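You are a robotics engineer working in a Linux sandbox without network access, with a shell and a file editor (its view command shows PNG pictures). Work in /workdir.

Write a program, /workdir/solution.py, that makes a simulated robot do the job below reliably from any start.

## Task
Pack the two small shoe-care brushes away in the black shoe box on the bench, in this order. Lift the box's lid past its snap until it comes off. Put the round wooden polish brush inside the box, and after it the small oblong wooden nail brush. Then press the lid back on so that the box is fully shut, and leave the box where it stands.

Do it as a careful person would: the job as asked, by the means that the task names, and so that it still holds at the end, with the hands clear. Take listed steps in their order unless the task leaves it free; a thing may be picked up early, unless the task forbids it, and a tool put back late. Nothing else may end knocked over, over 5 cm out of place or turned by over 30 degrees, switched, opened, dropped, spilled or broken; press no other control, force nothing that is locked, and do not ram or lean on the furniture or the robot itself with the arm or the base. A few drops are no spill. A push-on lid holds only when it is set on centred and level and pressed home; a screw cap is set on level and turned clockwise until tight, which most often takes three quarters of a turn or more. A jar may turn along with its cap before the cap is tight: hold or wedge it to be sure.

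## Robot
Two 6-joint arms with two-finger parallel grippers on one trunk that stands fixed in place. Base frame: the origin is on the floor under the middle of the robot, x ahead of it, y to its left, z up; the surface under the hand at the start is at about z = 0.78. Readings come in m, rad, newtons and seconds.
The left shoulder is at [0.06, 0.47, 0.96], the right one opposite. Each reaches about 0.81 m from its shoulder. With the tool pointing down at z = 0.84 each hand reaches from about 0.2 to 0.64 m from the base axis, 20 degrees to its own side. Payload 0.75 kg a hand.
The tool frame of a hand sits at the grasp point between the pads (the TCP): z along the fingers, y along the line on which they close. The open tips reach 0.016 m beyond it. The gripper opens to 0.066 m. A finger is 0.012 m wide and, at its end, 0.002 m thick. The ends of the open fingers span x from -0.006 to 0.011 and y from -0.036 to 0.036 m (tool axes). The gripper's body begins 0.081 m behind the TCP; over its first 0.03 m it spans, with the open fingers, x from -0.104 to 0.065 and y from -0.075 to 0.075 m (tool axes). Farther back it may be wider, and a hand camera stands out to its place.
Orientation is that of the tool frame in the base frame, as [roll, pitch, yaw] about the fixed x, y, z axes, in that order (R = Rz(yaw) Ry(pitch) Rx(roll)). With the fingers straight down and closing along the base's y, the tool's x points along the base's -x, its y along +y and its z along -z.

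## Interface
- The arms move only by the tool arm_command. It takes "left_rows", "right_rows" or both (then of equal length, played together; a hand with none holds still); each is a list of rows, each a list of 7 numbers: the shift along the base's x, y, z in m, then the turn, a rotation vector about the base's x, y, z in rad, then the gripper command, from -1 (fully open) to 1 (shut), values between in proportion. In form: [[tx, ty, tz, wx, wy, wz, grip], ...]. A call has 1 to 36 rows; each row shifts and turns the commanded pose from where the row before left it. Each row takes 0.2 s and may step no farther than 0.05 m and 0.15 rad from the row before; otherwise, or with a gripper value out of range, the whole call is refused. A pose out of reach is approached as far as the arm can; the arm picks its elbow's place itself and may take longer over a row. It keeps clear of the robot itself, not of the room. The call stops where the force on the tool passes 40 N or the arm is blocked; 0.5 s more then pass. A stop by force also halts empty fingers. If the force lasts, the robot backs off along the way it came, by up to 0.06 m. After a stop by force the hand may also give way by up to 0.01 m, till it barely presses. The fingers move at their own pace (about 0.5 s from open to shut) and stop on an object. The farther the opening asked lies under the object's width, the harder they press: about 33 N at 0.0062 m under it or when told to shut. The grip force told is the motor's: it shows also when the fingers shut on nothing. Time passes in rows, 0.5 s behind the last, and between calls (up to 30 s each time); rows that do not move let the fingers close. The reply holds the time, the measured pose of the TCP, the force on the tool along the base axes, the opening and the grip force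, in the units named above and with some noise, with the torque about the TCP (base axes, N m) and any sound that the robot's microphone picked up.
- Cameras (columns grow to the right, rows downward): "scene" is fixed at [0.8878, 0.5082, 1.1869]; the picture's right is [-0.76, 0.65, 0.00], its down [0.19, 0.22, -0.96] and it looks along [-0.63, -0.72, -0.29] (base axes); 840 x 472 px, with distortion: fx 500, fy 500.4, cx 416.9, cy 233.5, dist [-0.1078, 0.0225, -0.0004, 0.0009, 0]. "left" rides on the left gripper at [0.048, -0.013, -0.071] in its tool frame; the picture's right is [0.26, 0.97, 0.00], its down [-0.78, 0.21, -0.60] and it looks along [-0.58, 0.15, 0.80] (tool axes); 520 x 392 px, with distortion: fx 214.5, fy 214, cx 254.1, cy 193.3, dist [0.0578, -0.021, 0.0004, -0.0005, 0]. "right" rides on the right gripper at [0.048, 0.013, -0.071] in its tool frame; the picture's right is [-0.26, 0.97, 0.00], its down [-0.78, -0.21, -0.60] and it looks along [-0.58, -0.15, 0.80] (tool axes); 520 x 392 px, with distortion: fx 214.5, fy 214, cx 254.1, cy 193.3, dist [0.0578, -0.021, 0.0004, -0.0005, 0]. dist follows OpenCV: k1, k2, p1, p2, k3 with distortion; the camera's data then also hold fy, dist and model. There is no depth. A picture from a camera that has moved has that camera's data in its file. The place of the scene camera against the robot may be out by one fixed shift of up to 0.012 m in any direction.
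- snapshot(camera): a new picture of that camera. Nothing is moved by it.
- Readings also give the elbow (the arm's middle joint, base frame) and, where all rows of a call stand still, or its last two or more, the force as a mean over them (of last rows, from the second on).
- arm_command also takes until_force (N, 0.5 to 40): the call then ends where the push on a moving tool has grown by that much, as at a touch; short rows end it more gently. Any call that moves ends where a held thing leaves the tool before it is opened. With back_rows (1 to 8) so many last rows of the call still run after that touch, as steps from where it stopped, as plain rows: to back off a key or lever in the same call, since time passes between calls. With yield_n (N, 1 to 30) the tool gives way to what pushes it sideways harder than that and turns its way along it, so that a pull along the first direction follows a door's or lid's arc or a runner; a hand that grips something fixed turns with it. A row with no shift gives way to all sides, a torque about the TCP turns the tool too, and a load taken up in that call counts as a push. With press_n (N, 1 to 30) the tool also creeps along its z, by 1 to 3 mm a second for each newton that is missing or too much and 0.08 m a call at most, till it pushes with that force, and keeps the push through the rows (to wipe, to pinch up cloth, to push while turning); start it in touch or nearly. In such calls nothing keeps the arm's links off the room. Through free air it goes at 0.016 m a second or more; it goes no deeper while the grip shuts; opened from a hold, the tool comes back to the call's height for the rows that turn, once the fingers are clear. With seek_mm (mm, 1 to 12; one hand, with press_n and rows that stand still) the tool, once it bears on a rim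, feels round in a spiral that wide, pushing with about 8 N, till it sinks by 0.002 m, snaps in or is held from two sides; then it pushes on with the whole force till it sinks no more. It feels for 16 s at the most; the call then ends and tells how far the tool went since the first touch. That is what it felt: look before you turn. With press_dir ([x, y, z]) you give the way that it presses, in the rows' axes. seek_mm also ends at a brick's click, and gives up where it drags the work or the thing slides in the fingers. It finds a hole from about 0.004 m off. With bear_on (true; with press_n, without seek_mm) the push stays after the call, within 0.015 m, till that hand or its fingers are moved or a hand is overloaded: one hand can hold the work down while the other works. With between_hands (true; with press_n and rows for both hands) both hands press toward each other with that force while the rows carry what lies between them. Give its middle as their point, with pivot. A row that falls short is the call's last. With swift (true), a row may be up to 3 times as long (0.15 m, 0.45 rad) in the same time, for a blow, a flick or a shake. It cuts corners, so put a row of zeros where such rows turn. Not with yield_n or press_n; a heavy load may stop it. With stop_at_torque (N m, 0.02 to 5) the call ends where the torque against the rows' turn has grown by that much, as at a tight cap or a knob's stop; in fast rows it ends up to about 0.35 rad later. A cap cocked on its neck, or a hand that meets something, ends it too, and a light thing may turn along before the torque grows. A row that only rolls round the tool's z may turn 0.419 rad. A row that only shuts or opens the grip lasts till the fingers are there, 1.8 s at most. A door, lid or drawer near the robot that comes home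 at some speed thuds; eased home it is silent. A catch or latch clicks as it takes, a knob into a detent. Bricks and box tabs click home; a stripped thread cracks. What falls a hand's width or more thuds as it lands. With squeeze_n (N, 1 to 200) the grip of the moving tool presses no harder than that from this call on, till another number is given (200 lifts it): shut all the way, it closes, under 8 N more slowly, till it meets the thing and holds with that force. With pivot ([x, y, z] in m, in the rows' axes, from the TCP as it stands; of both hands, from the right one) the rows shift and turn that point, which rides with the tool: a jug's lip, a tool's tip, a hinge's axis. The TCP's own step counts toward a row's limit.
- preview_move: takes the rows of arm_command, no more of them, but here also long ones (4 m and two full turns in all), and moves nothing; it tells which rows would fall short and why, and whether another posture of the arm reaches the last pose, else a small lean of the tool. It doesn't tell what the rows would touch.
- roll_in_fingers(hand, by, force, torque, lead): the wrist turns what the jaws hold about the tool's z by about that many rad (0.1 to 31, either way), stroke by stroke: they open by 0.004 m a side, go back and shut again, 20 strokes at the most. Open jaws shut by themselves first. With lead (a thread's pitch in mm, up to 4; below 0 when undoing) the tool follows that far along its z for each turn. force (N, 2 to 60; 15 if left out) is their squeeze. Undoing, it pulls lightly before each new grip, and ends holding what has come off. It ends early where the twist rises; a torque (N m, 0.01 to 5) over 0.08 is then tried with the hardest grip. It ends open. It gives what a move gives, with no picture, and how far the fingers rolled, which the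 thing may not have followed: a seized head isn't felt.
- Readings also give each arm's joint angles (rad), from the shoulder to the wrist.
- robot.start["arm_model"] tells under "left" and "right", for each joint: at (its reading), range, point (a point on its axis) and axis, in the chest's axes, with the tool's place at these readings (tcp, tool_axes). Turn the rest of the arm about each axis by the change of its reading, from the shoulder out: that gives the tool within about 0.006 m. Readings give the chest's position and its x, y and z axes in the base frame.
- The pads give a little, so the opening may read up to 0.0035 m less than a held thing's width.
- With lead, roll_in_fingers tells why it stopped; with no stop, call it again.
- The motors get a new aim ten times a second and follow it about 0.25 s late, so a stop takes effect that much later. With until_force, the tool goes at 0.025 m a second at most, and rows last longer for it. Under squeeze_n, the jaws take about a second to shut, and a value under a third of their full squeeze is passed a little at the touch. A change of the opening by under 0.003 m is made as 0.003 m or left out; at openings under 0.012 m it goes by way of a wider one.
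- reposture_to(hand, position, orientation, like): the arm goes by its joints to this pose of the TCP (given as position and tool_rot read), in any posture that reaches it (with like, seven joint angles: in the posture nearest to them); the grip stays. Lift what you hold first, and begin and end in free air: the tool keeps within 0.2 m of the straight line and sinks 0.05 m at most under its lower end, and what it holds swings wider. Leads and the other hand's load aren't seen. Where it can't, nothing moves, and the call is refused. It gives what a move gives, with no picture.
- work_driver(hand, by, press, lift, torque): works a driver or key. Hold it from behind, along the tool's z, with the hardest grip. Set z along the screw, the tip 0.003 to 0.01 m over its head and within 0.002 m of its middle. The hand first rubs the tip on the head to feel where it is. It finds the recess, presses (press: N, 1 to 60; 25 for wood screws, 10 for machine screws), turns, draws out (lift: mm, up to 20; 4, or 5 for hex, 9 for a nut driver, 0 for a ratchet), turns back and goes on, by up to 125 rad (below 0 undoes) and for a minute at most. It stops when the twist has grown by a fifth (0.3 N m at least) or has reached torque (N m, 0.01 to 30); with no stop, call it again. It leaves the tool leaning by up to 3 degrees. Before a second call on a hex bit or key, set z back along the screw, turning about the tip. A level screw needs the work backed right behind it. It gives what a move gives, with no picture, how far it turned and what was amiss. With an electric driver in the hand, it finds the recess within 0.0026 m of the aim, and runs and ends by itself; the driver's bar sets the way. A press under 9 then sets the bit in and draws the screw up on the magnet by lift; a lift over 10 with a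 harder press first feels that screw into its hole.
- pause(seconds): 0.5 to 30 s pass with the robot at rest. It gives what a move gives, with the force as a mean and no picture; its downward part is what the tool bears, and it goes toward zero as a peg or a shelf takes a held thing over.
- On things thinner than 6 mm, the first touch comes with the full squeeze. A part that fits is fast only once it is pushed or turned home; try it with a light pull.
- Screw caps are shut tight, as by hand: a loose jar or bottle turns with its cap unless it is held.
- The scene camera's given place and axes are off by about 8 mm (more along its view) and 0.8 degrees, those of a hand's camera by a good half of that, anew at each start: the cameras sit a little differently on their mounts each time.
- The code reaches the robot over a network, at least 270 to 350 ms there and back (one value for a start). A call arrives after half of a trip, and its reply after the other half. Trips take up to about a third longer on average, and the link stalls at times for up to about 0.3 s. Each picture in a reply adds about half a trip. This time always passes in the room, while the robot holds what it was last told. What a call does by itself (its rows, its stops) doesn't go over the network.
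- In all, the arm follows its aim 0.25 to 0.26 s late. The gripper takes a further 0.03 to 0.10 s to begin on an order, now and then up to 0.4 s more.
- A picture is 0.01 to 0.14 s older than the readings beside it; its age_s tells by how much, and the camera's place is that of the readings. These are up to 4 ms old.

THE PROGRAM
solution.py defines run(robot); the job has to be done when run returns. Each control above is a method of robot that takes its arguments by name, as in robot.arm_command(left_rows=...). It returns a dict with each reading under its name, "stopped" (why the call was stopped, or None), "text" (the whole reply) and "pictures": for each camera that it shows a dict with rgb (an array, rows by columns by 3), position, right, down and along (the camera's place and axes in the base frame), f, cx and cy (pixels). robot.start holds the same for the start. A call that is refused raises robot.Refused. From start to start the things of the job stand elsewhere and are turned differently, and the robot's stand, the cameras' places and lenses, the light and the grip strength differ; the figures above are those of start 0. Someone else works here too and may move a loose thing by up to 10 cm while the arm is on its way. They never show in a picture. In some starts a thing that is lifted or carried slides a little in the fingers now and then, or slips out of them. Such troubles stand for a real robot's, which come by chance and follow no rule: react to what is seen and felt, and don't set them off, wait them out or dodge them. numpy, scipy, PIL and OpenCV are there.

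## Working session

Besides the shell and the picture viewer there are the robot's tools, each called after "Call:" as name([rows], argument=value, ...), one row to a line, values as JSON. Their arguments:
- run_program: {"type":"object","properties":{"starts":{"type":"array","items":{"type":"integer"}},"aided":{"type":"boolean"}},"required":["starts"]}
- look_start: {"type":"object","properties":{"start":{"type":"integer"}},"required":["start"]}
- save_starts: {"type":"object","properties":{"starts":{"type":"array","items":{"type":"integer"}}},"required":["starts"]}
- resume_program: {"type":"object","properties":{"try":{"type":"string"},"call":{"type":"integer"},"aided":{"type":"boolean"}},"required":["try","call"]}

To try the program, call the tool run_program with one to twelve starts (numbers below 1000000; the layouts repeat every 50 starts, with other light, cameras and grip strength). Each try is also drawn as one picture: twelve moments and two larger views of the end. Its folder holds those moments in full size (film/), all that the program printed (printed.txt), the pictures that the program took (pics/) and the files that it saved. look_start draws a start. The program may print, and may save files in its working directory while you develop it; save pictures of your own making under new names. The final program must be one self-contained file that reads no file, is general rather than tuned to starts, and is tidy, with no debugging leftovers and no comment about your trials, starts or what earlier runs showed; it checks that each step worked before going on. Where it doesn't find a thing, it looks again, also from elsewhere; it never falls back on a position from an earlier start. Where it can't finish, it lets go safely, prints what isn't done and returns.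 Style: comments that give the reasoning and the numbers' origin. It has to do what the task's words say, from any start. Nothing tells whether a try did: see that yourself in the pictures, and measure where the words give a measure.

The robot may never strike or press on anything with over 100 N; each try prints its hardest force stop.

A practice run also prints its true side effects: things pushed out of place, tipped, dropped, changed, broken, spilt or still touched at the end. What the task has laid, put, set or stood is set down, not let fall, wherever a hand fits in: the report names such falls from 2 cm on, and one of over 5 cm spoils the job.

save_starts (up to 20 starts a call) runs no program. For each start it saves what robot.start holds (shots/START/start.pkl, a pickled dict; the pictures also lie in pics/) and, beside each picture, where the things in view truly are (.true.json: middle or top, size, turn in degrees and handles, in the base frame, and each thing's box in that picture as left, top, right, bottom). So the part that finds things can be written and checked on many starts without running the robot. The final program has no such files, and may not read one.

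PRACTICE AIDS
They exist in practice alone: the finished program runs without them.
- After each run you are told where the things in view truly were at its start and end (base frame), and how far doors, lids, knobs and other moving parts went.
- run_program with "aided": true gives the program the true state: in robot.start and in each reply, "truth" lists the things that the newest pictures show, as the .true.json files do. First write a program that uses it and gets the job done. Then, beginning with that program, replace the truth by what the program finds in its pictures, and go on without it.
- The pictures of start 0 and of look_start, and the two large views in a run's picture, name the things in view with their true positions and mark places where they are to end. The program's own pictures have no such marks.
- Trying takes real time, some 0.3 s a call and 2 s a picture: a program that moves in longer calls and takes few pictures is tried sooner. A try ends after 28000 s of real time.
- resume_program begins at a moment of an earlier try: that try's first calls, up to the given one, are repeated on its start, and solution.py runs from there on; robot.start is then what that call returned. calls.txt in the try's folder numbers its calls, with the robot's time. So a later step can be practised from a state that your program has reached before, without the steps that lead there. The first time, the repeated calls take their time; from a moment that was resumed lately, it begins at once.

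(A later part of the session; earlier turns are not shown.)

Call:
run_program(starts=[13,14,3], aided=true)

```text
start 13: the program ran to its end; ended at 564 s after 336 calls; force stops 0; side effects: shoe box was pushed out of place; picture: runs/029_start13/film.png
truly, at the start (base frame, m): shoe box middle [0.46, -0.15, 0.838], turned -90.0 degrees; round polish brush middle [0.505, 0.221, 0.811], turned -42.0 degrees; nail brush middle [0.528, 0.106, 0.797], turned -107.0 degrees; box lid middle [0.46, -0.15, 0.882], turned -90.0 degrees
truly, at the end (base frame, m): shoe box middle [0.44, -0.081, 0.838], turned -88.0 degrees; round polish brush middle [0.505, 0.221, 0.811], turned -42.0 degrees; nail brush middle [0.529, 0.126, 0.797], turned -111.0 degrees; box lid middle [0.441, -0.113, 0.896], turned -89.0 degrees
 N(-0.004, -2):ok N(0.004, 2):ok N(-0.004, 2):ok N(0.004, -2):ok O(-0.004, -2):ok O(0.004, 2):ok! O(-0.004, 2):BAD O(0.004, -2):ok

start 14: the program ran to its end; ended at 555 s after 324 calls; force stops 0; side effects: shoe box was pushed out of place; picture: runs/029_start14/film.png
truly, at the start (base frame, m): shoe box middle [0.51, -0.15, 0.838], turned -90.0 degrees; round polish brush middle [0.605, 0.058, 0.811], turned 24.0 degrees; nail brush middle [0.572, 0.17, 0.797], turned -169.0 degrees; box lid middle [0.51, -0.15, 0.882], turned -90.0 degrees
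truly, at the end (base frame, m): shoe box middle [0.493, -0.069, 0.838], turned -85.0 degrees; round polish brush middle [0.616, 0.076, 0.811], turned 18.0 degrees; nail brush middle [0.572, 0.17, 0.797], turned -169.0 degrees; box lid middle [0.509, -0.241, 0.87], turned -85.0 degrees
truly, parts that move: left bench drawer slides from 0 (shut) to 320 (open) mm: 0 at the start, 0 to 0 on the way, 0 at the end
CRASH ion.py", line 1838, in work
    self.find_lid(); o+=' %s%s:%s'%(name,err,'ok' if ends_down(self.lid)[0] else 'BAD'); _w('RESULT',o)
    ~~~~~~~~~~~~~^^
  File "solution.py", line 1356, in find_lid
    raise Setback("the lid is not seen on the box")
<run_path>.Setback: the lid is not seen on the box

start 3: the program ran to its end; ended at 565 s after 334 calls; force stops 0; side effects: shoe box was pushed out of place; picture: runs/029_start3/film.png
truly, at the start (base frame, m): shoe box middle [0.46, -0.1, 0.838], turned -90.0 degrees; round polish brush middle [0.607, 0.101, 0.811], turned -43.0 degrees; nail brush middle [0.378, 0.241, 0.797], turned -130.0 degrees; box lid middle [0.46, -0.1, 0.882], turned -90.0 degrees
truly, at the end (base frame, m): shoe box middle [0.449, 0.009, 0.838], turned -88.0 degrees; round polish brush middle [0.607, 0.101, 0.811], turned -43.0 degrees; nail brush middle [0.378, 0.241, 0.797], turned -130.0 degrees; box lid middle [0.45, -0.025, 0.896], turned -88.0 degrees
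 N(-0.004, -2):ok N(0.004, 2):ok N(-0.004, 2):ok N(0.004, -2):ok O(-0.004, -2):BAD! O(0.004, 2):ok O(-0.004, 2):ok O(0.004, -2):ok
```

```bash
cd /workdir; ls src dev; wc -l src/*.py; grep -E "VARIANT|RESULT" runs/029_start14/log.txt; ls runs | tail -30
```

```text
dev:
__pycache__
an.py
bx.sh
camerr.py
d1.py
d2.py
dl.py
ds.pkl
ds.py
e1.py
e10.py
e11.py
e2.py
e3.py
e4.py
e5.py
e6.py
e7.py
e8.py
e9.py
env.py
g1.py
g2.py
ikt.py
k1.py
kin.py
lg.sh
lib0.py
m0.png
m1.png
mk.sh
mont.py
nb.py
nbe.py
nbs.py
nbv.py
nbw.py
o.png
p1.py
p2.py
p3.py
p4.py
r1.py
r2.py
replay.py
sub.py
t1.py
t2.py
t3.py
t4.py
t5.py
t6.py
t7.py
t8.py
t9.py
v1.py
v2.py
v3.py
v4.py
v5.py
v6.py
v7.py
v8.py
v9.py
wrap.py
x_collect.py
x_fun.py
x_lid.py
x_push.py

src:
a_geom.py
b_arm.py
c_view.py
d_things.py
e_brush.py
f_plan.py
g_eyes.py
h_job.py
   74 src/a_geom.py
  240 src/b_arm.py
  244 src/c_view.py
   60 src/d_things.py
  176 src/e_brush.py
  174 src/f_plan.py
  212 src/g_eyes.py
  514 src/h_job.py
 1694 total
#24 VARIANT N (-0.004, -2)
RESULT  N(-0.004, -2):ok
#63 VARIANT N (0.004, 2)
RESULT  N(-0.004, -2):ok N(0.004, 2):ok
#102 VARIANT N (-0.004, 2)
RESULT  N(-0.004, -2):ok N(0.004, 2):ok N(-0.004, 2):ok
#141 VARIANT N (0.004, -2)
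RESULT  N(-0.004, -2):ok N(0.004, 2):ok N(-0.004, 2):ok N(0.004, -2):BAD
#202 VARIANT O (-0.004, -2)
RESULT  N(-0.004, -2):ok N(0.004, 2):ok N(-0.004, 2):ok N(0.004, -2):BAD O(-0.004, -2):BAD
#263 VARIANT O (0.004, 2)
RESULT  N(-0.004, -2):ok N(0.004, 2):ok N(-0.004, 2):ok N(0.004, -2):BAD O(-0.004, -2):BAD O(0.004, 2):ok
#301 VARIANT O (-0.004, 2)
    self.find_lid(); o+=' %s%s:%s'%(name,err,'ok' if ends_down(self.lid)[0] else 'BAD'); _w('RESULT',o)
024_start111
025_start10
025_start11
025_start3
025_start6
025_start8
025_start9
026_start13
026_start14
026_start17
026_start19
026_start6
026_start9
027_start17
027_start19
028_start0
028_start1
028_start12
028_start15
028_start16
028_start18
028_start2
028_start4
028_start5
028_start64
028_start69
028_start7
029_start13
029_start14
029_start3
```

```bash
cd /workdir; cat src/a_geom.py src/b_arm.py src/c_view.py
```

```text
import copy
import itertools
from collections import namedtuple

import cv2
import numpy as np
from scipy.ndimage import gaussian_filter1d
from scipy.spatial.transform import Rotation

X, Y, Z = np.eye(3)


def unit(v):
    return np.asarray(v, float) / np.linalg.norm(v)


def units(vectors):
    return vectors / np.linalg.norm(vectors, axis=-1, keepdims=True)


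def dots(a, b):
    return np.sum(a * b, -1)


def apart(a, b):
    return np.linalg.norm(a[:2] - b[:2])


def turn(axis, degrees):
    return Rotation.from_rotvec(unit(axis) * np.radians(degrees)).as_matrix()


def exp(rotvec):
    return Rotation.from_rotvec(rotvec).as_matrix()


def log(matrix):
    return Rotation.from_matrix(matrix).as_rotvec()


class Pose:
    """A rigid frame: origin p, axes in the columns of R."""

    def __init__(self, p=(0, 0, 0), R=np.eye(3)):
        self.p, self.R = np.array(p, float), np.array(R, float)

    def __mul__(self, other):
        return Pose(self.at(other.p), self.R @ other.R)

    def at(self, points):
        return np.asarray(points, float) @ self.R.T + self.p

    def inverse(self):
        return Pose(-self.p @ self.R, self.R.T)

    def shifted(self, shift):
        return Pose(self.p + shift, self.R)

    def turned(self, R, about):
        return Pose(about + R @ (self.p - about), R @ self.R)

    def plus(self, step):
        """step: a shift and a rotation vector about the origin, both in the outer axes."""
        return Pose(self.p + step[:3], exp(step[3:]) @ self.R)

    def minus(self, other):
        return np.r_[self.p - other.p, log(self.R @ other.R.T)]


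def tool_axes(fingers, closing):
    """Tool orientation from the way the fingers point (z) and the line they close on (y)."""
    z = unit(fingers)
    y = unit(np.asarray(closing, float) - z * np.dot(closing, z))
    return np.c_[np.cross(y, z), y, z]


# ---------------------------------------------------------------- arms

FULL_OPENING = 0.066
TIP = np.array([0.0045, 0, 0.016])          # midway between the ends of the fingers, in tool axes
DOWN = tool_axes(-Z, Y)
# Distances from shoulder to wrist. Past REACH an arm can no longer be steered, and from
# EASY_REACH on, the elbow's friction reads as a force of 25 N and more.
FULL_STRETCH, REACH, EASY_REACH = 0.606, 0.594, 0.575
# A joint stands still until its command leads it by this much (rad, shoulder to wrist);
# measured by turning each joint to and fro in small steps.
DEAD_BAND = np.array([0.003, 0.019, 0.008, 0.005, 0.006, 0.006])
STIFFNESS = np.array([135, 350, 450, 100, 180, 60])     # N m a radian, from pressing on the bench
STIR = 0.003           # a joint's turn (rad) over which the lead swings to its other side


class Arm:
    """One arm: kinematics, and commands that lead the wanted pose by the joints' friction."""

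    def __init__(self, side, start):
        self.side = side
        model = start["arm_model"][side]
        chest = Pose(start["chest position"], np.array(start["chest axes"]).T)
        self.joints = [j for j, axis in enumerate(model["axis"]) if any(axis)]
        self.axes = [unit(chest.R @ model["axis"][j]) for j in self.joints]
        self.points = [chest.at(model["point"][j]) for j in self.joints]
        self.q_model = np.array(model["at"])[self.joints]
        self.tool_model = chest * Pose(model["tcp"], exp(log(np.array(model["tool_axes"]).T)))
        self.shoulder, self.wrist = self.points[1], self.tool_model.inverse().at(self.points[4])
        self.read(start)
        self.command = self.reading
        self.sag = np.zeros(6)       # what the command leads by beyond friction, learnt on the way
        self.offset = np.zeros(6)    # true joint angles minus read ones, as the cameras show them
        self.push = np.zeros(3)      # force asked for
        self.gap = FULL_OPENING      # opening asked for
        self.load = None             # pose of what the fingers hold, in the tool frame

    def read(self, reply):
        value = lambda name: np.array(reply[f"{self.side}_{name}"], float)
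        self.reading = Pose(value("position"), Rotation.from_euler("xyz", value("tool_rot")).as_matrix())
        self.q = value("joint angles")[self.joints]
        self.opening = float(value("opening"))
        self.grip_force = float(value("gripper_force"))
        self.force = value("contact_force")
        self.J = self.forward(self.q)[1]

    @property
    def pose(self):
        return self.reading.plus(self.J @ self.offset)

    def forward(self, q):
        """Tool pose and Jacobian at joint angles q."""
        link, axes, points = Pose(), [], []
        for axis, point, angle in zip(self.axes, self.points, q - self.q_model):
            axes.append(link.R @ axis)
            points.append(link.at(point))
            link = link * Pose().turned(exp(axis * angle), point)
        tool = link * self.tool_model
        return tool, np.c_[np.cross(axes, tool.p - np.array(points)), axes].T

    def solve(self, pose, q):
        """Joint angles near q for a pose, and their Jacobian."""
        tool, J = self.forward(q)
        # The last joint takes up the roll first, or a large one would flip the wrist.
        R = tool.R.T @ pose.R
        q = q + np.eye(6)[5] * np.arctan2(R[1, 0] - R[0, 1], R[0, 0] + R[1, 1]) * (J[3:, 5] @ tool.R[:, 2])
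        for _ in range(40):
            q[2] = max(q[2], 0.1)                           # the elbow bends one way only
            q[5] = (q[5] + np.pi) % (2 * np.pi) - np.pi     # the hand rolls half a turn either way
            tool, J = self.forward(q)
            miss = pose.minus(tool)
            if np.abs(miss).max() < 1e-4:
                break
            step = np.linalg.solve(J.T @ J + 1e-5 * np.eye(6), J.T @ miss)
            q += step * min(1, 0.3 / np.abs(step).max())
        return q, J

    def stretch(self, p, R):
        """Distance from shoulder to wrist for tool positions p and orientation R."""
        return np.linalg.norm(p + R @ self.wrist - self.shoulder, axis=-1)

    def bend(self, p, R):
        """Sine of the angle by which the fingers point under the forearm's line.

        Near 0 two axes of the wrist line up, and it would have to whirl to follow a short way.
        """
        way = p + R @ self.wrist - self.shoulder
        length = np.linalg.norm(way, axis=-1, keepdims=True)
        # Upper arm and forearm are equally long.
        pitch = np.arcsin(way[..., 2:] / length) - np.arccos(np.minimum(length / FULL_STRETCH, 1))
        return dots(R[..., 2], units(way * [1, 1, 0]) * np.sin(pitch) - Z * np.cos(pitch))

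    def within_reach(self, pose, ahead=0.0):
        """The pose, leant toward the shoulder as far as is needed, about a point `ahead` of the fingers."""
        # Only low down, among the things, is the way the hand leans worth a stretched arm.
        reach = np.interp(pose.p[2], [0.9, 0.97], [REACH, EASY_REACH])
        axis, point = np.cross(pose.R[:, 2], pose.p - self.shoulder), pose.at(ahead * Z)
        for _ in range(120):
            if self.stretch(pose.p, pose.R) <= reach:
                break
            pose = pose.turned(turn(axis, 0.5), point)
        return pose

    def route(self, *goals):
        """Straight ways to the goals, on which the hand turns as its joints' ranges allow."""
        path, q, p = [], self.q, self.pose.p
        for goal in map(self.within_reach, goals):
            q_goal = self.solve(goal, q)[0]
            n = int(np.abs(q_goal - q).max() / 0.4) + 1
            path += [Pose(p + (goal.p - p) * k / n, self.forward(q + (q_goal - q) * k / n)[0].R)
                     for k in range(1, n)] + [goal]
            q, p = q_goal, goal.p
        return path

    def commands(self, path, push):
        """Commanded poses that make the hand follow the true poses of `path`.

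        Each joint's command is put a dead band ahead of it on the side toward which it has to
        turn, and farther by what the force `push` takes, which sets in evenly along the path.
        A hand that only has to stand up to that force gets no lead, so that friction helps it.
        """
        band = DEAD_BAND * (distance(self.pose, path[-1]) > 1e-6)
        q, J = self.solve(self.reading, self.q)
        lead = np.linalg.lstsq(J, self.command.minus(self.reading), rcond=1e-3)[0] - self.sag
        lead = np.clip(lead - self.push @ J[:3] / STIFFNESS, -DEAD_BAND, DEAD_BAND)
        result = []
        for pose, force in zip(path, np.linspace(self.push, push, len(path) + 1)[1:]):
            pose = self.within_reach(pose)
            J = self.solve(pose.plus(-J @ self.offset), q)[1]
            pose = self.within_reach(pose.plus(-J @ self.offset))
            q_next, J = self.solve(pose, q)
            lead = np.clip(lead + 2 * band * (q_next - q) / STIR, -band, band)
            q = q_next
            result.append(pose.plus(J @ (lead + self.sag + force @ J[:3] / STIFFNESS)))
        self.lead, self.push = lead, np.array(push, float)
        return result

    def learn_sag(self):
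        """After a move through free air, what the command leads by beyond friction is sag."""
        J = self.forward(self.q)[1]
        sag = np.linalg.lstsq(J, self.command.minus(self.reading), rcond=1e-3)[0] - self.lead
        self.sag += 0.7 * (np.clip(sag, -0.05, 0.05) - self.sag)


def between(start, goals, step, swing, least=1):
    """Poses from start through the goals, at most `step` m and `swing` rad apart."""
    path = []
    for goal in goals:
        way = goal.minus(start)
        n = max(int(max(np.linalg.norm(way[:3]) / step, np.linalg.norm(way[3:]) / swing)) + 1, least)
        path += [start.plus(way * k / n) for k in range(1, n + 1)]
        start = goal
    return path


def distance(a, b):
    """How far two poses lie apart; a turn counts as the shift that it gives 0.15 m away."""
    return np.linalg.norm(a.minus(b) * [1, 1, 1, 0.15, 0.15, 0.15])


class Setback(Exception):
    """A step did not work this time."""


class Body:
    """Both arms, moved along paths of true poses."""

    def __init__(self, robot):
        self.robot = robot
        self.left, self.right = Arm("left", robot.start), Arm("right", robot.start)
        self.arms = (self.left, self.right)
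        self.sounds = ""

    def listen(self, reply):
        self.sounds += " ".join(line for line in reply["text"].splitlines() if line.startswith("heard"))

    def take(self, reply):
        self.listen(reply)
        for arm in self.arms:
            arm.read(reply)
            # Nothing that is carried here is under 0.02 m thick.
            if arm.opening < 0.018:
                arm.load = None

    def play(self, commands, rest=0):
        """Send commanded poses, one list for each arm that moves; return why they stopped short."""
        rows = {}
        for arm, poses in commands.items():
            # Rows are limited to 0.05 m and 0.15 rad.
            poses = between(arm.command, poses, 0.048, 0.145)
            grip = float(np.clip(1 - 2 * arm.gap / FULL_OPENING, -1, 1))
            rows[arm] = [[*map(float, b.minus(a)), grip] for a, b in zip([arm.command] + poses, poses)]
            arm.command = poses[-1]
        count = max(map(len, rows.values())) + rest
        for own in rows.values():
            own += [[0.0] * 6 + own[-1][6:]] * (count - len(own))
        for k in range(0, count, 36):
            reply = self.robot.arm_command(**{f"{arm.side}_rows": own[k:k + 36] for arm, own in rows.items()})
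            self.take(reply)
            if reply["stopped"] or "as far as the arm can" in reply["text"]:
                for arm in rows:
                    arm.command, arm.push = arm.reading, np.zeros(3)
                return reply["stopped"] or "a pose was out of reach"
        return None

    def move(self, goals, step=0.03, swing=0.11, least=1, push=None, touching=False, rest=0):
        """Move arms through their goals ({arm: pose or poses}), `step` m and `swing` rad a row."""
        paths = {arm: between(arm.pose, poses if isinstance(poses, list) else [poses], step, swing, least)
                 for arm, poses in goals.items()}
        for restarts in itertools.count():
            stop = self.play({arm: arm.commands(path, (push or {}).get(arm, np.zeros(3)))
                              for arm, path in paths.items()}, rest)
            if not stop:
                break
            # A stretched arm's own friction can pass the force limit; a real load bears it up.
            friction = "force" in stop and any(arm.stretch(arm.pose.p, arm.pose.R) > EASY_REACH - 0.01
                                               and arm.force[2] < 20 for arm in goals)
            if push or not friction or restarts == 3:
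                raise Setback(stop.split(";")[0])
            for arm, path in paths.items():
                paths[arm] = path[np.argmin([distance(pose, arm.pose) for pose in path]):]
        if not (touching or push):
            for arm in goals:
                arm.learn_sag()

    def settle(self, goals, within=0.002, **options):
        """Move, then correct until the readings agree with the goals."""
        self.move(goals, **options)
        ends = {arm: arm.within_reach(poses[-1] if isinstance(poses, list) else poses)
                for arm, poses in goals.items()}
        for _ in range(3):
            off = {arm: pose for arm, pose in ends.items() if distance(pose, arm.pose) > within}
            if not off:
                break
            self.move(off)

    def set_gap(self, arm, gap):
        arm.gap, arm.load = gap, None
        self.play({arm: [arm.command]}, rest=2)


# ---------------------------------------------------------------- pictures

def camera_frame(picture):
    axes = np.array([picture["right"], picture["down"], picture["along"]]).T
    return Pose(picture["position"], exp(log(axes)))


class View:
    """A picture, taken by a camera (x right, y down, z along) that is mounted on a frame."""

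    def __init__(self, picture, pose, mount=Pose()):
        self.pose, self.mount = pose, mount
        self.K = np.array([[picture["f"], 0, picture["cx"]],
                           [0, picture.get("fy", picture["f"]), picture["cy"]], [0, 0, 1]], float)
        self.dist = np.array(picture.get("dist", np.zeros(5)), float)
        self.rgb = cv2.GaussianBlur(picture["rgb"].astype(np.float32), (0, 0), 0.8)
        self.free = np.ones(self.rgb.shape[:2], np.uint8)      # 0 where the fingers are
        # Bench and card are brown, 30 levels or more redder than blue even in shadow, and the
        # room's walls are bright; the box and the fingers are colourless and dark.
        red, green, blue = np.moveaxis(self.rgb, -1, 0)
        self.brown = np.clip((red - blue - 8) / (0.15 * red + 35), 0, 1)
        self.light = (self.brown + np.clip((self.rgb.max(-1) - 30) / 160, 0, 1)) / 2
        self.hue = (green - blue) / np.maximum(red - blue, 1)      # 0 is red, 1 yellow

    @property
    def camera(self):
        return self.pose * self.mount

    def pixels(self, points):
        x, y, z = np.moveaxis(self.camera.inverse().at(points), -1, 0)
        x, y = x / np.maximum(z, 1e-3), y / np.maximum(z, 1e-3)
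        k1, k2, p1, p2, k3 = self.dist
        r2 = np.minimum(x * x + y * y, 2.6)     # past the picture's corners the polynomial folds back
        k = 1 + r2 * (k1 + r2 * (k2 + r2 * k3))
        dx, dy = np.clip(x, -2, 2), np.clip(y, -2, 2)
        bent = np.stack([x * k + 2 * p1 * dx * dy + p2 * (r2 + 2 * dx * dx),
                         y * k + p1 * (r2 + 2 * dy * dy) + 2 * p2 * dx * dy], -1)
        return np.clip(bent * np.diag(self.K)[:2] + self.K[:2, 2], -3000, 3000)

    def on_level(self, pixels, z):
        """The points at height z that these pixels show."""
        flat = cv2.undistortPoints(np.array(pixels, float).reshape(-1, 1, 2), self.K, self.dist)[:, 0]
        rays = np.c_[flat, np.ones(len(flat))] @ self.camera.R.T
        return self.camera.p + rays * (z - self.camera.p[2]) / np.minimum(rays[:, 2:], -0.05)

    def sample(self, image, points):
        """Values of an image at an array of points, and where they are in free view."""
        u, v = np.moveaxis(self.pixels(points).astype(np.float32), -1, 0)
        seen = cv2.remap(self.free, u, v, cv2.INTER_NEAREST, borderValue=0) > 0
        return cv2.remap(image, u, v, cv2.INTER_LINEAR, borderMode=cv2.BORDER_REPLICATE), seen

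    def mask(self, corners, margin):
        """The pixels that a block with these corners takes up, with a margin of pixels round it."""
        points = np.concatenate([np.linspace(*corners[[a, b]], 12) for a, b, *_ in EDGES])
        ahead = (points - self.camera.p) @ self.camera.R[:, 2] > 0.004
        mask = np.zeros_like(self.free)
        if ahead.any():
            hull = cv2.convexHull(self.pixels(points[ahead]).astype(np.int32))
            cv2.fillConvexPoly(mask, hull, 1)
            cv2.polylines(mask, [hull], True, 1, 2 * margin)
        return mask

    def cover(self, corners, margin):
        self.free &= 1 - self.mask(corners, margin)


# Corner 4i+2j+k of a block lies on side i, j, k of its three axes; face 2a+s is side s of axis a.
SIDES = np.array([[i >> 2 & 1, i >> 1 & 1, i & 1] for i in range(8)])
FACES = [np.flatnonzero(SIDES[:, face // 2] == face % 2) for face in range(6)]
EDGES = [(*np.intersect1d(FACES[f], FACES[g]), f, g) for f in range(6) for g in range(f // 2 * 2 + 2, 6)]
BOTTOM, TOP = 4, 5
NOTHING, BLACK, CARD = range(3)


class Block:
    """A black convex body with six flat faces. All edges but the bottom ones are rounded by `radius`.

    A hollow one is open at the top, where it shows its inside of plain card.
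    """

    def __init__(self, corners, radius=0.0, hollow=False):
        self.corners, self.radius, self.hollow = np.array(corners), radius, hollow
        self.middle = self.corners.mean(0)
        a, b, c, d = self.corners[FACES].transpose(1, 0, 2)
        normals = units(np.cross(d - a, c - b))
        self.normals = normals * np.sign(dots(normals, a - self.middle))[:, None]
        self.levels = dots(self.normals, a)

    def met(self, points, eye):
        """What the lines of sight meet of the block on their way to these points."""
        rate = (points - eye) @ self.normals.T
        at = (self.levels - eye @ self.normals.T) / np.where(np.abs(rate) < 1e-9, 1e-9, rate)
        entries = np.where(rate < 0, at, 0)
        hit = entries.max(-1) < np.where(rate >= 0, at, 1).min(-1).clip(None, 1)
        return np.where(hit, np.where(self.hollow & (entries.argmax(-1) == TOP), CARD, BLACK), NOTHING)

    def outline(self, eye, spacing):
        """Points of the outline seen from `eye`, about `spacing` rad apart, and their way out."""
        facing = self.normals @ eye > self.levels
        points, outs = [np.zeros((0, 3))], [np.zeros((0, 3))]
        for a, b, f, g in EDGES:
            # Over the near rim the way out of the black leads into the opening.
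            near_rim = self.hollow and g == TOP and facing[f] and facing[g]
            if facing[f] != facing[g] or near_rim:
                a, b = self.corners[[a, b]]
                line = np.linspace(a, b, 100)
                angle = np.cumsum(np.linalg.norm(np.diff(units(line - eye), axis=0), axis=1))
                line = line[np.searchsorted(angle, np.arange(spacing / 2, angle[-1] - spacing / 4, spacing))]
                out = units(np.cross(b - a, line - eye))
                out *= np.sign(out @ (self.normals[g] + self.normals[f] * (-1 if near_rim else 1)))[:, None]
                rounding = self.radius * (BOTTOM not in (f, g))
                points.append(line + rounding * (out - self.normals[f] - self.normals[g]))
                outs.append(out)
        return np.concatenate(points), np.concatenate(outs)


def cuboid(size, middle=(0, 0, 0)):
    return (SIDES - 0.5) * size + middle


class Thing:
    """Blocks that are fixed in one frame, each given as the arguments of `Block`.

    A glossy thing mirrors the bench, and may look as brown as the bench does in shadow.
    """

    def __init__(self, pose, *parts, glossy=False):
        self.pose, self.parts, self.glossy = pose, parts, glossy

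    def blocks(self):
        return [Block(self.pose.at(corners), *rest) for corners, *rest in self.parts]


def outlines(view, things):
    """The outline points that show: their things, the points, their ways out, and if matt black is inside."""
    eye, focal = view.camera.p, view.K[0, 0]
    blocks = [(k, block) for k, thing in enumerate(things) for block in thing.blocks()]
    found = []
    for k, block in blocks:
        points, outs = block.outline(eye, 6 / focal)
        inside, outside = (eye + 50 * (units(points - eye) + outs * pixels / focal) for pixels in (-6, 2.5))
        shows = np.ones(len(points), bool)
        for _, other in blocks:
            if other is not block:
                shows &= (other.met(points, eye) == NOTHING) & (other.met(outside, eye) != BLACK)
        matt = (block.met(inside, eye) == BLACK) & (not things[k].glossy)
        found.append((np.full(shows.sum(), k), points[shows], outs[shows], matt[shows]))
    return map(np.concatenate, zip(*found))


def edge_strengths(view, points, steps, matt, reach):
    """Search across an outline, `reach` steps of a pixel to either side, for dark-to-light edges.

    Returns the edge's strength at each offset, whether the point itself is in free view, and
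    whether brown shows there where the thing has to be black.
    """
    if not len(points):
        return np.zeros((0, 2 * reach + 1)), *np.zeros((2, 0), bool)
    offsets = np.arange(-reach - 6, reach + 4)[:, None]
    values, seen = view.sample(np.dstack([view.light, view.hue, view.brown]), points[:, None] + offsets * steps[:, None])
    means = np.moveaxis(values[:, :-2] + values[:, 1:-1] + values[:, 2:], -1, 0) / 3
    (light_in, hue_in, brown_in), (light_out, hue_out, brown_out) = means[..., 3:-4], means[..., 7:]
    # The black faces stay under 0.15 in brown; the bench has 0.3 or more even in their shadow.
    colourless = np.clip((0.4 - means[2, :, :-7]) / 0.25, 0, 1)
    black = (light_out - light_in) * np.clip(2 - 3 * light_in, 0, 1)
    # Where the open box shows its inside, yellow card meets the redder bench: 0.2 less in hue.
    card = np.minimum(1.5 * (hue_in - hue_out), 0.4) * (np.minimum(brown_in, brown_out) > 0.4)
    seen = seen[:, 1:-8] & seen[:, 9:]
    strength = np.where(matt[:, None], black * colourless, np.maximum(black, card)) * seen
    return strength.clip(0), seen[:, reach], seen[:, reach] & matt & (colourless[:, reach] == 0)


def best_shift(rates, strengths, state, reach, random):
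    """The change of state that puts most of the outline on edges.

    Far from the answer the nearest edge is often the wrong one, so many states are tried at
    once, narrowing in on the best. Only changes that move the outline visibly are tried.
    """
    _, sizes, ways = np.linalg.svd(rates / np.sqrt(len(rates)), full_matrices=False)
    ways = ways[:max(1, np.sum(sizes > 0.5))]
    mean = np.zeros(len(ways))
    root = np.diag(np.minimum(1.3, 0.45 * reach / sizes[:len(ways)]))
    for width in reach * np.array([0.16, 0.12, 0.09, 0.07, 0.05]):
        soft = cv2.dilate(strengths.clip(0, 0.3).astype(np.float32), np.ones((1, int(width) | 1)))
        soft = np.pad(gaussian_filter1d(soft, width / 2, axis=1), ((0, 0), (1, 1)))
        tries = mean + random.standard_normal((2000, len(ways))) @ root
        at = np.rint(tries @ ways @ rates.T).astype(int).clip(-reach - 1, reach + 1) + reach + 1
        total = tries @ ways + state
        best = tries[np.argsort(0.1 * dots(total, total) - soft[np.arange(len(rates)), at].sum(1))[:80]]
        mean = best.mean(0)
        root = 1.2 * np.linalg.cholesky(np.atleast_2d(np.cov(best.T)) + 1e-6 * np.eye(len(ways))).T
    return mean @ ways


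Fit = namedtuple("Fit", "state covariance hits shares")


def fit_outlines(views, things, movers):
    """Shift and turn views and things until the outlines lie on the pictures' edges.

    `movers` gives for each view or thing that may move a matrix that makes its shift and turn
    out of a common state, whose parts are expected to be 0 +- 1. The result holds for each
    thing the number of outline points on an edge, less two for each that the picture belies,
    and their share of those in free view.
    """
    starts = {mover: mover.pose for mover in movers}
    size = len(next(iter(movers.values())).T)
    state, information = np.zeros(size), np.eye(size)
    random = np.random.default_rng(0)
    for reach in (50, 20, 6, 3, 3):
        searches = []
        for view in views:
            owners, points, outs, matt = outlines(view, things)
            pixel = np.linalg.norm(points - view.camera.p, axis=1, keepdims=True) / view.K[0, 0]
            rates = np.zeros((len(points), size))
            for mover, matrix in movers.items():
                sign = np.array([mover is thing for thing in things])[owners, None] - 1.0 * (mover is view)
                rates += np.c_[outs, np.cross(points - mover.pose.p, outs)] @ matrix * sign / pixel
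            searches.append((owners, rates, *edge_strengths(view, points, outs * pixel, matt, reach)))
        owners, rates, strengths, seen, wrong = map(np.concatenate, zip(*searches))
        useful = strengths.max(1) > 0.05
        if useful.sum() < 3:
            return Fit(state, np.eye(size), *np.zeros((2, len(things))))
        if reach > 10:
            step = best_shift(rates[useful], strengths[useful], state, reach, random)
        else:
            at = strengths.argmax(1).clip(1, 2 * reach - 1)
            before, peak, after = (strengths[np.arange(len(at)), at + k] for k in (-1, 0, 1))
            offset = at - reach + (before - after) / np.minimum(2 * (before + after - 2 * peak), -1e-3)
            found = (peak > 0.1) & (peak >= before) & (peak >= after)
            step = np.zeros(size)
            for _ in range(5):
                # Neighbouring points share their errors, so each counts as 2 pixels uncertain.
                weight = found / (1 + ((offset - rates @ step) * 3 / reach) ** 2) / 2 ** 2
                information = (rates.T * weight) @ rates + np.eye(size)
                step = np.linalg.solve(information, (rates.T * weight) @ offset - state)
        state = state + step
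        for mover, matrix in movers.items():
            mover.pose = starts[mover].plus(matrix @ state)
    on_edge = found & (np.abs(offset - rates @ step) < 1.5)
    hits, in_view = (np.bincount(owners, counts, len(things)) for counts in (on_edge - 2.0 * wrong, seen | on_edge))
    return Fit(state, np.linalg.inv(information), hits.clip(0), hits.clip(0) / in_view.clip(1))
```

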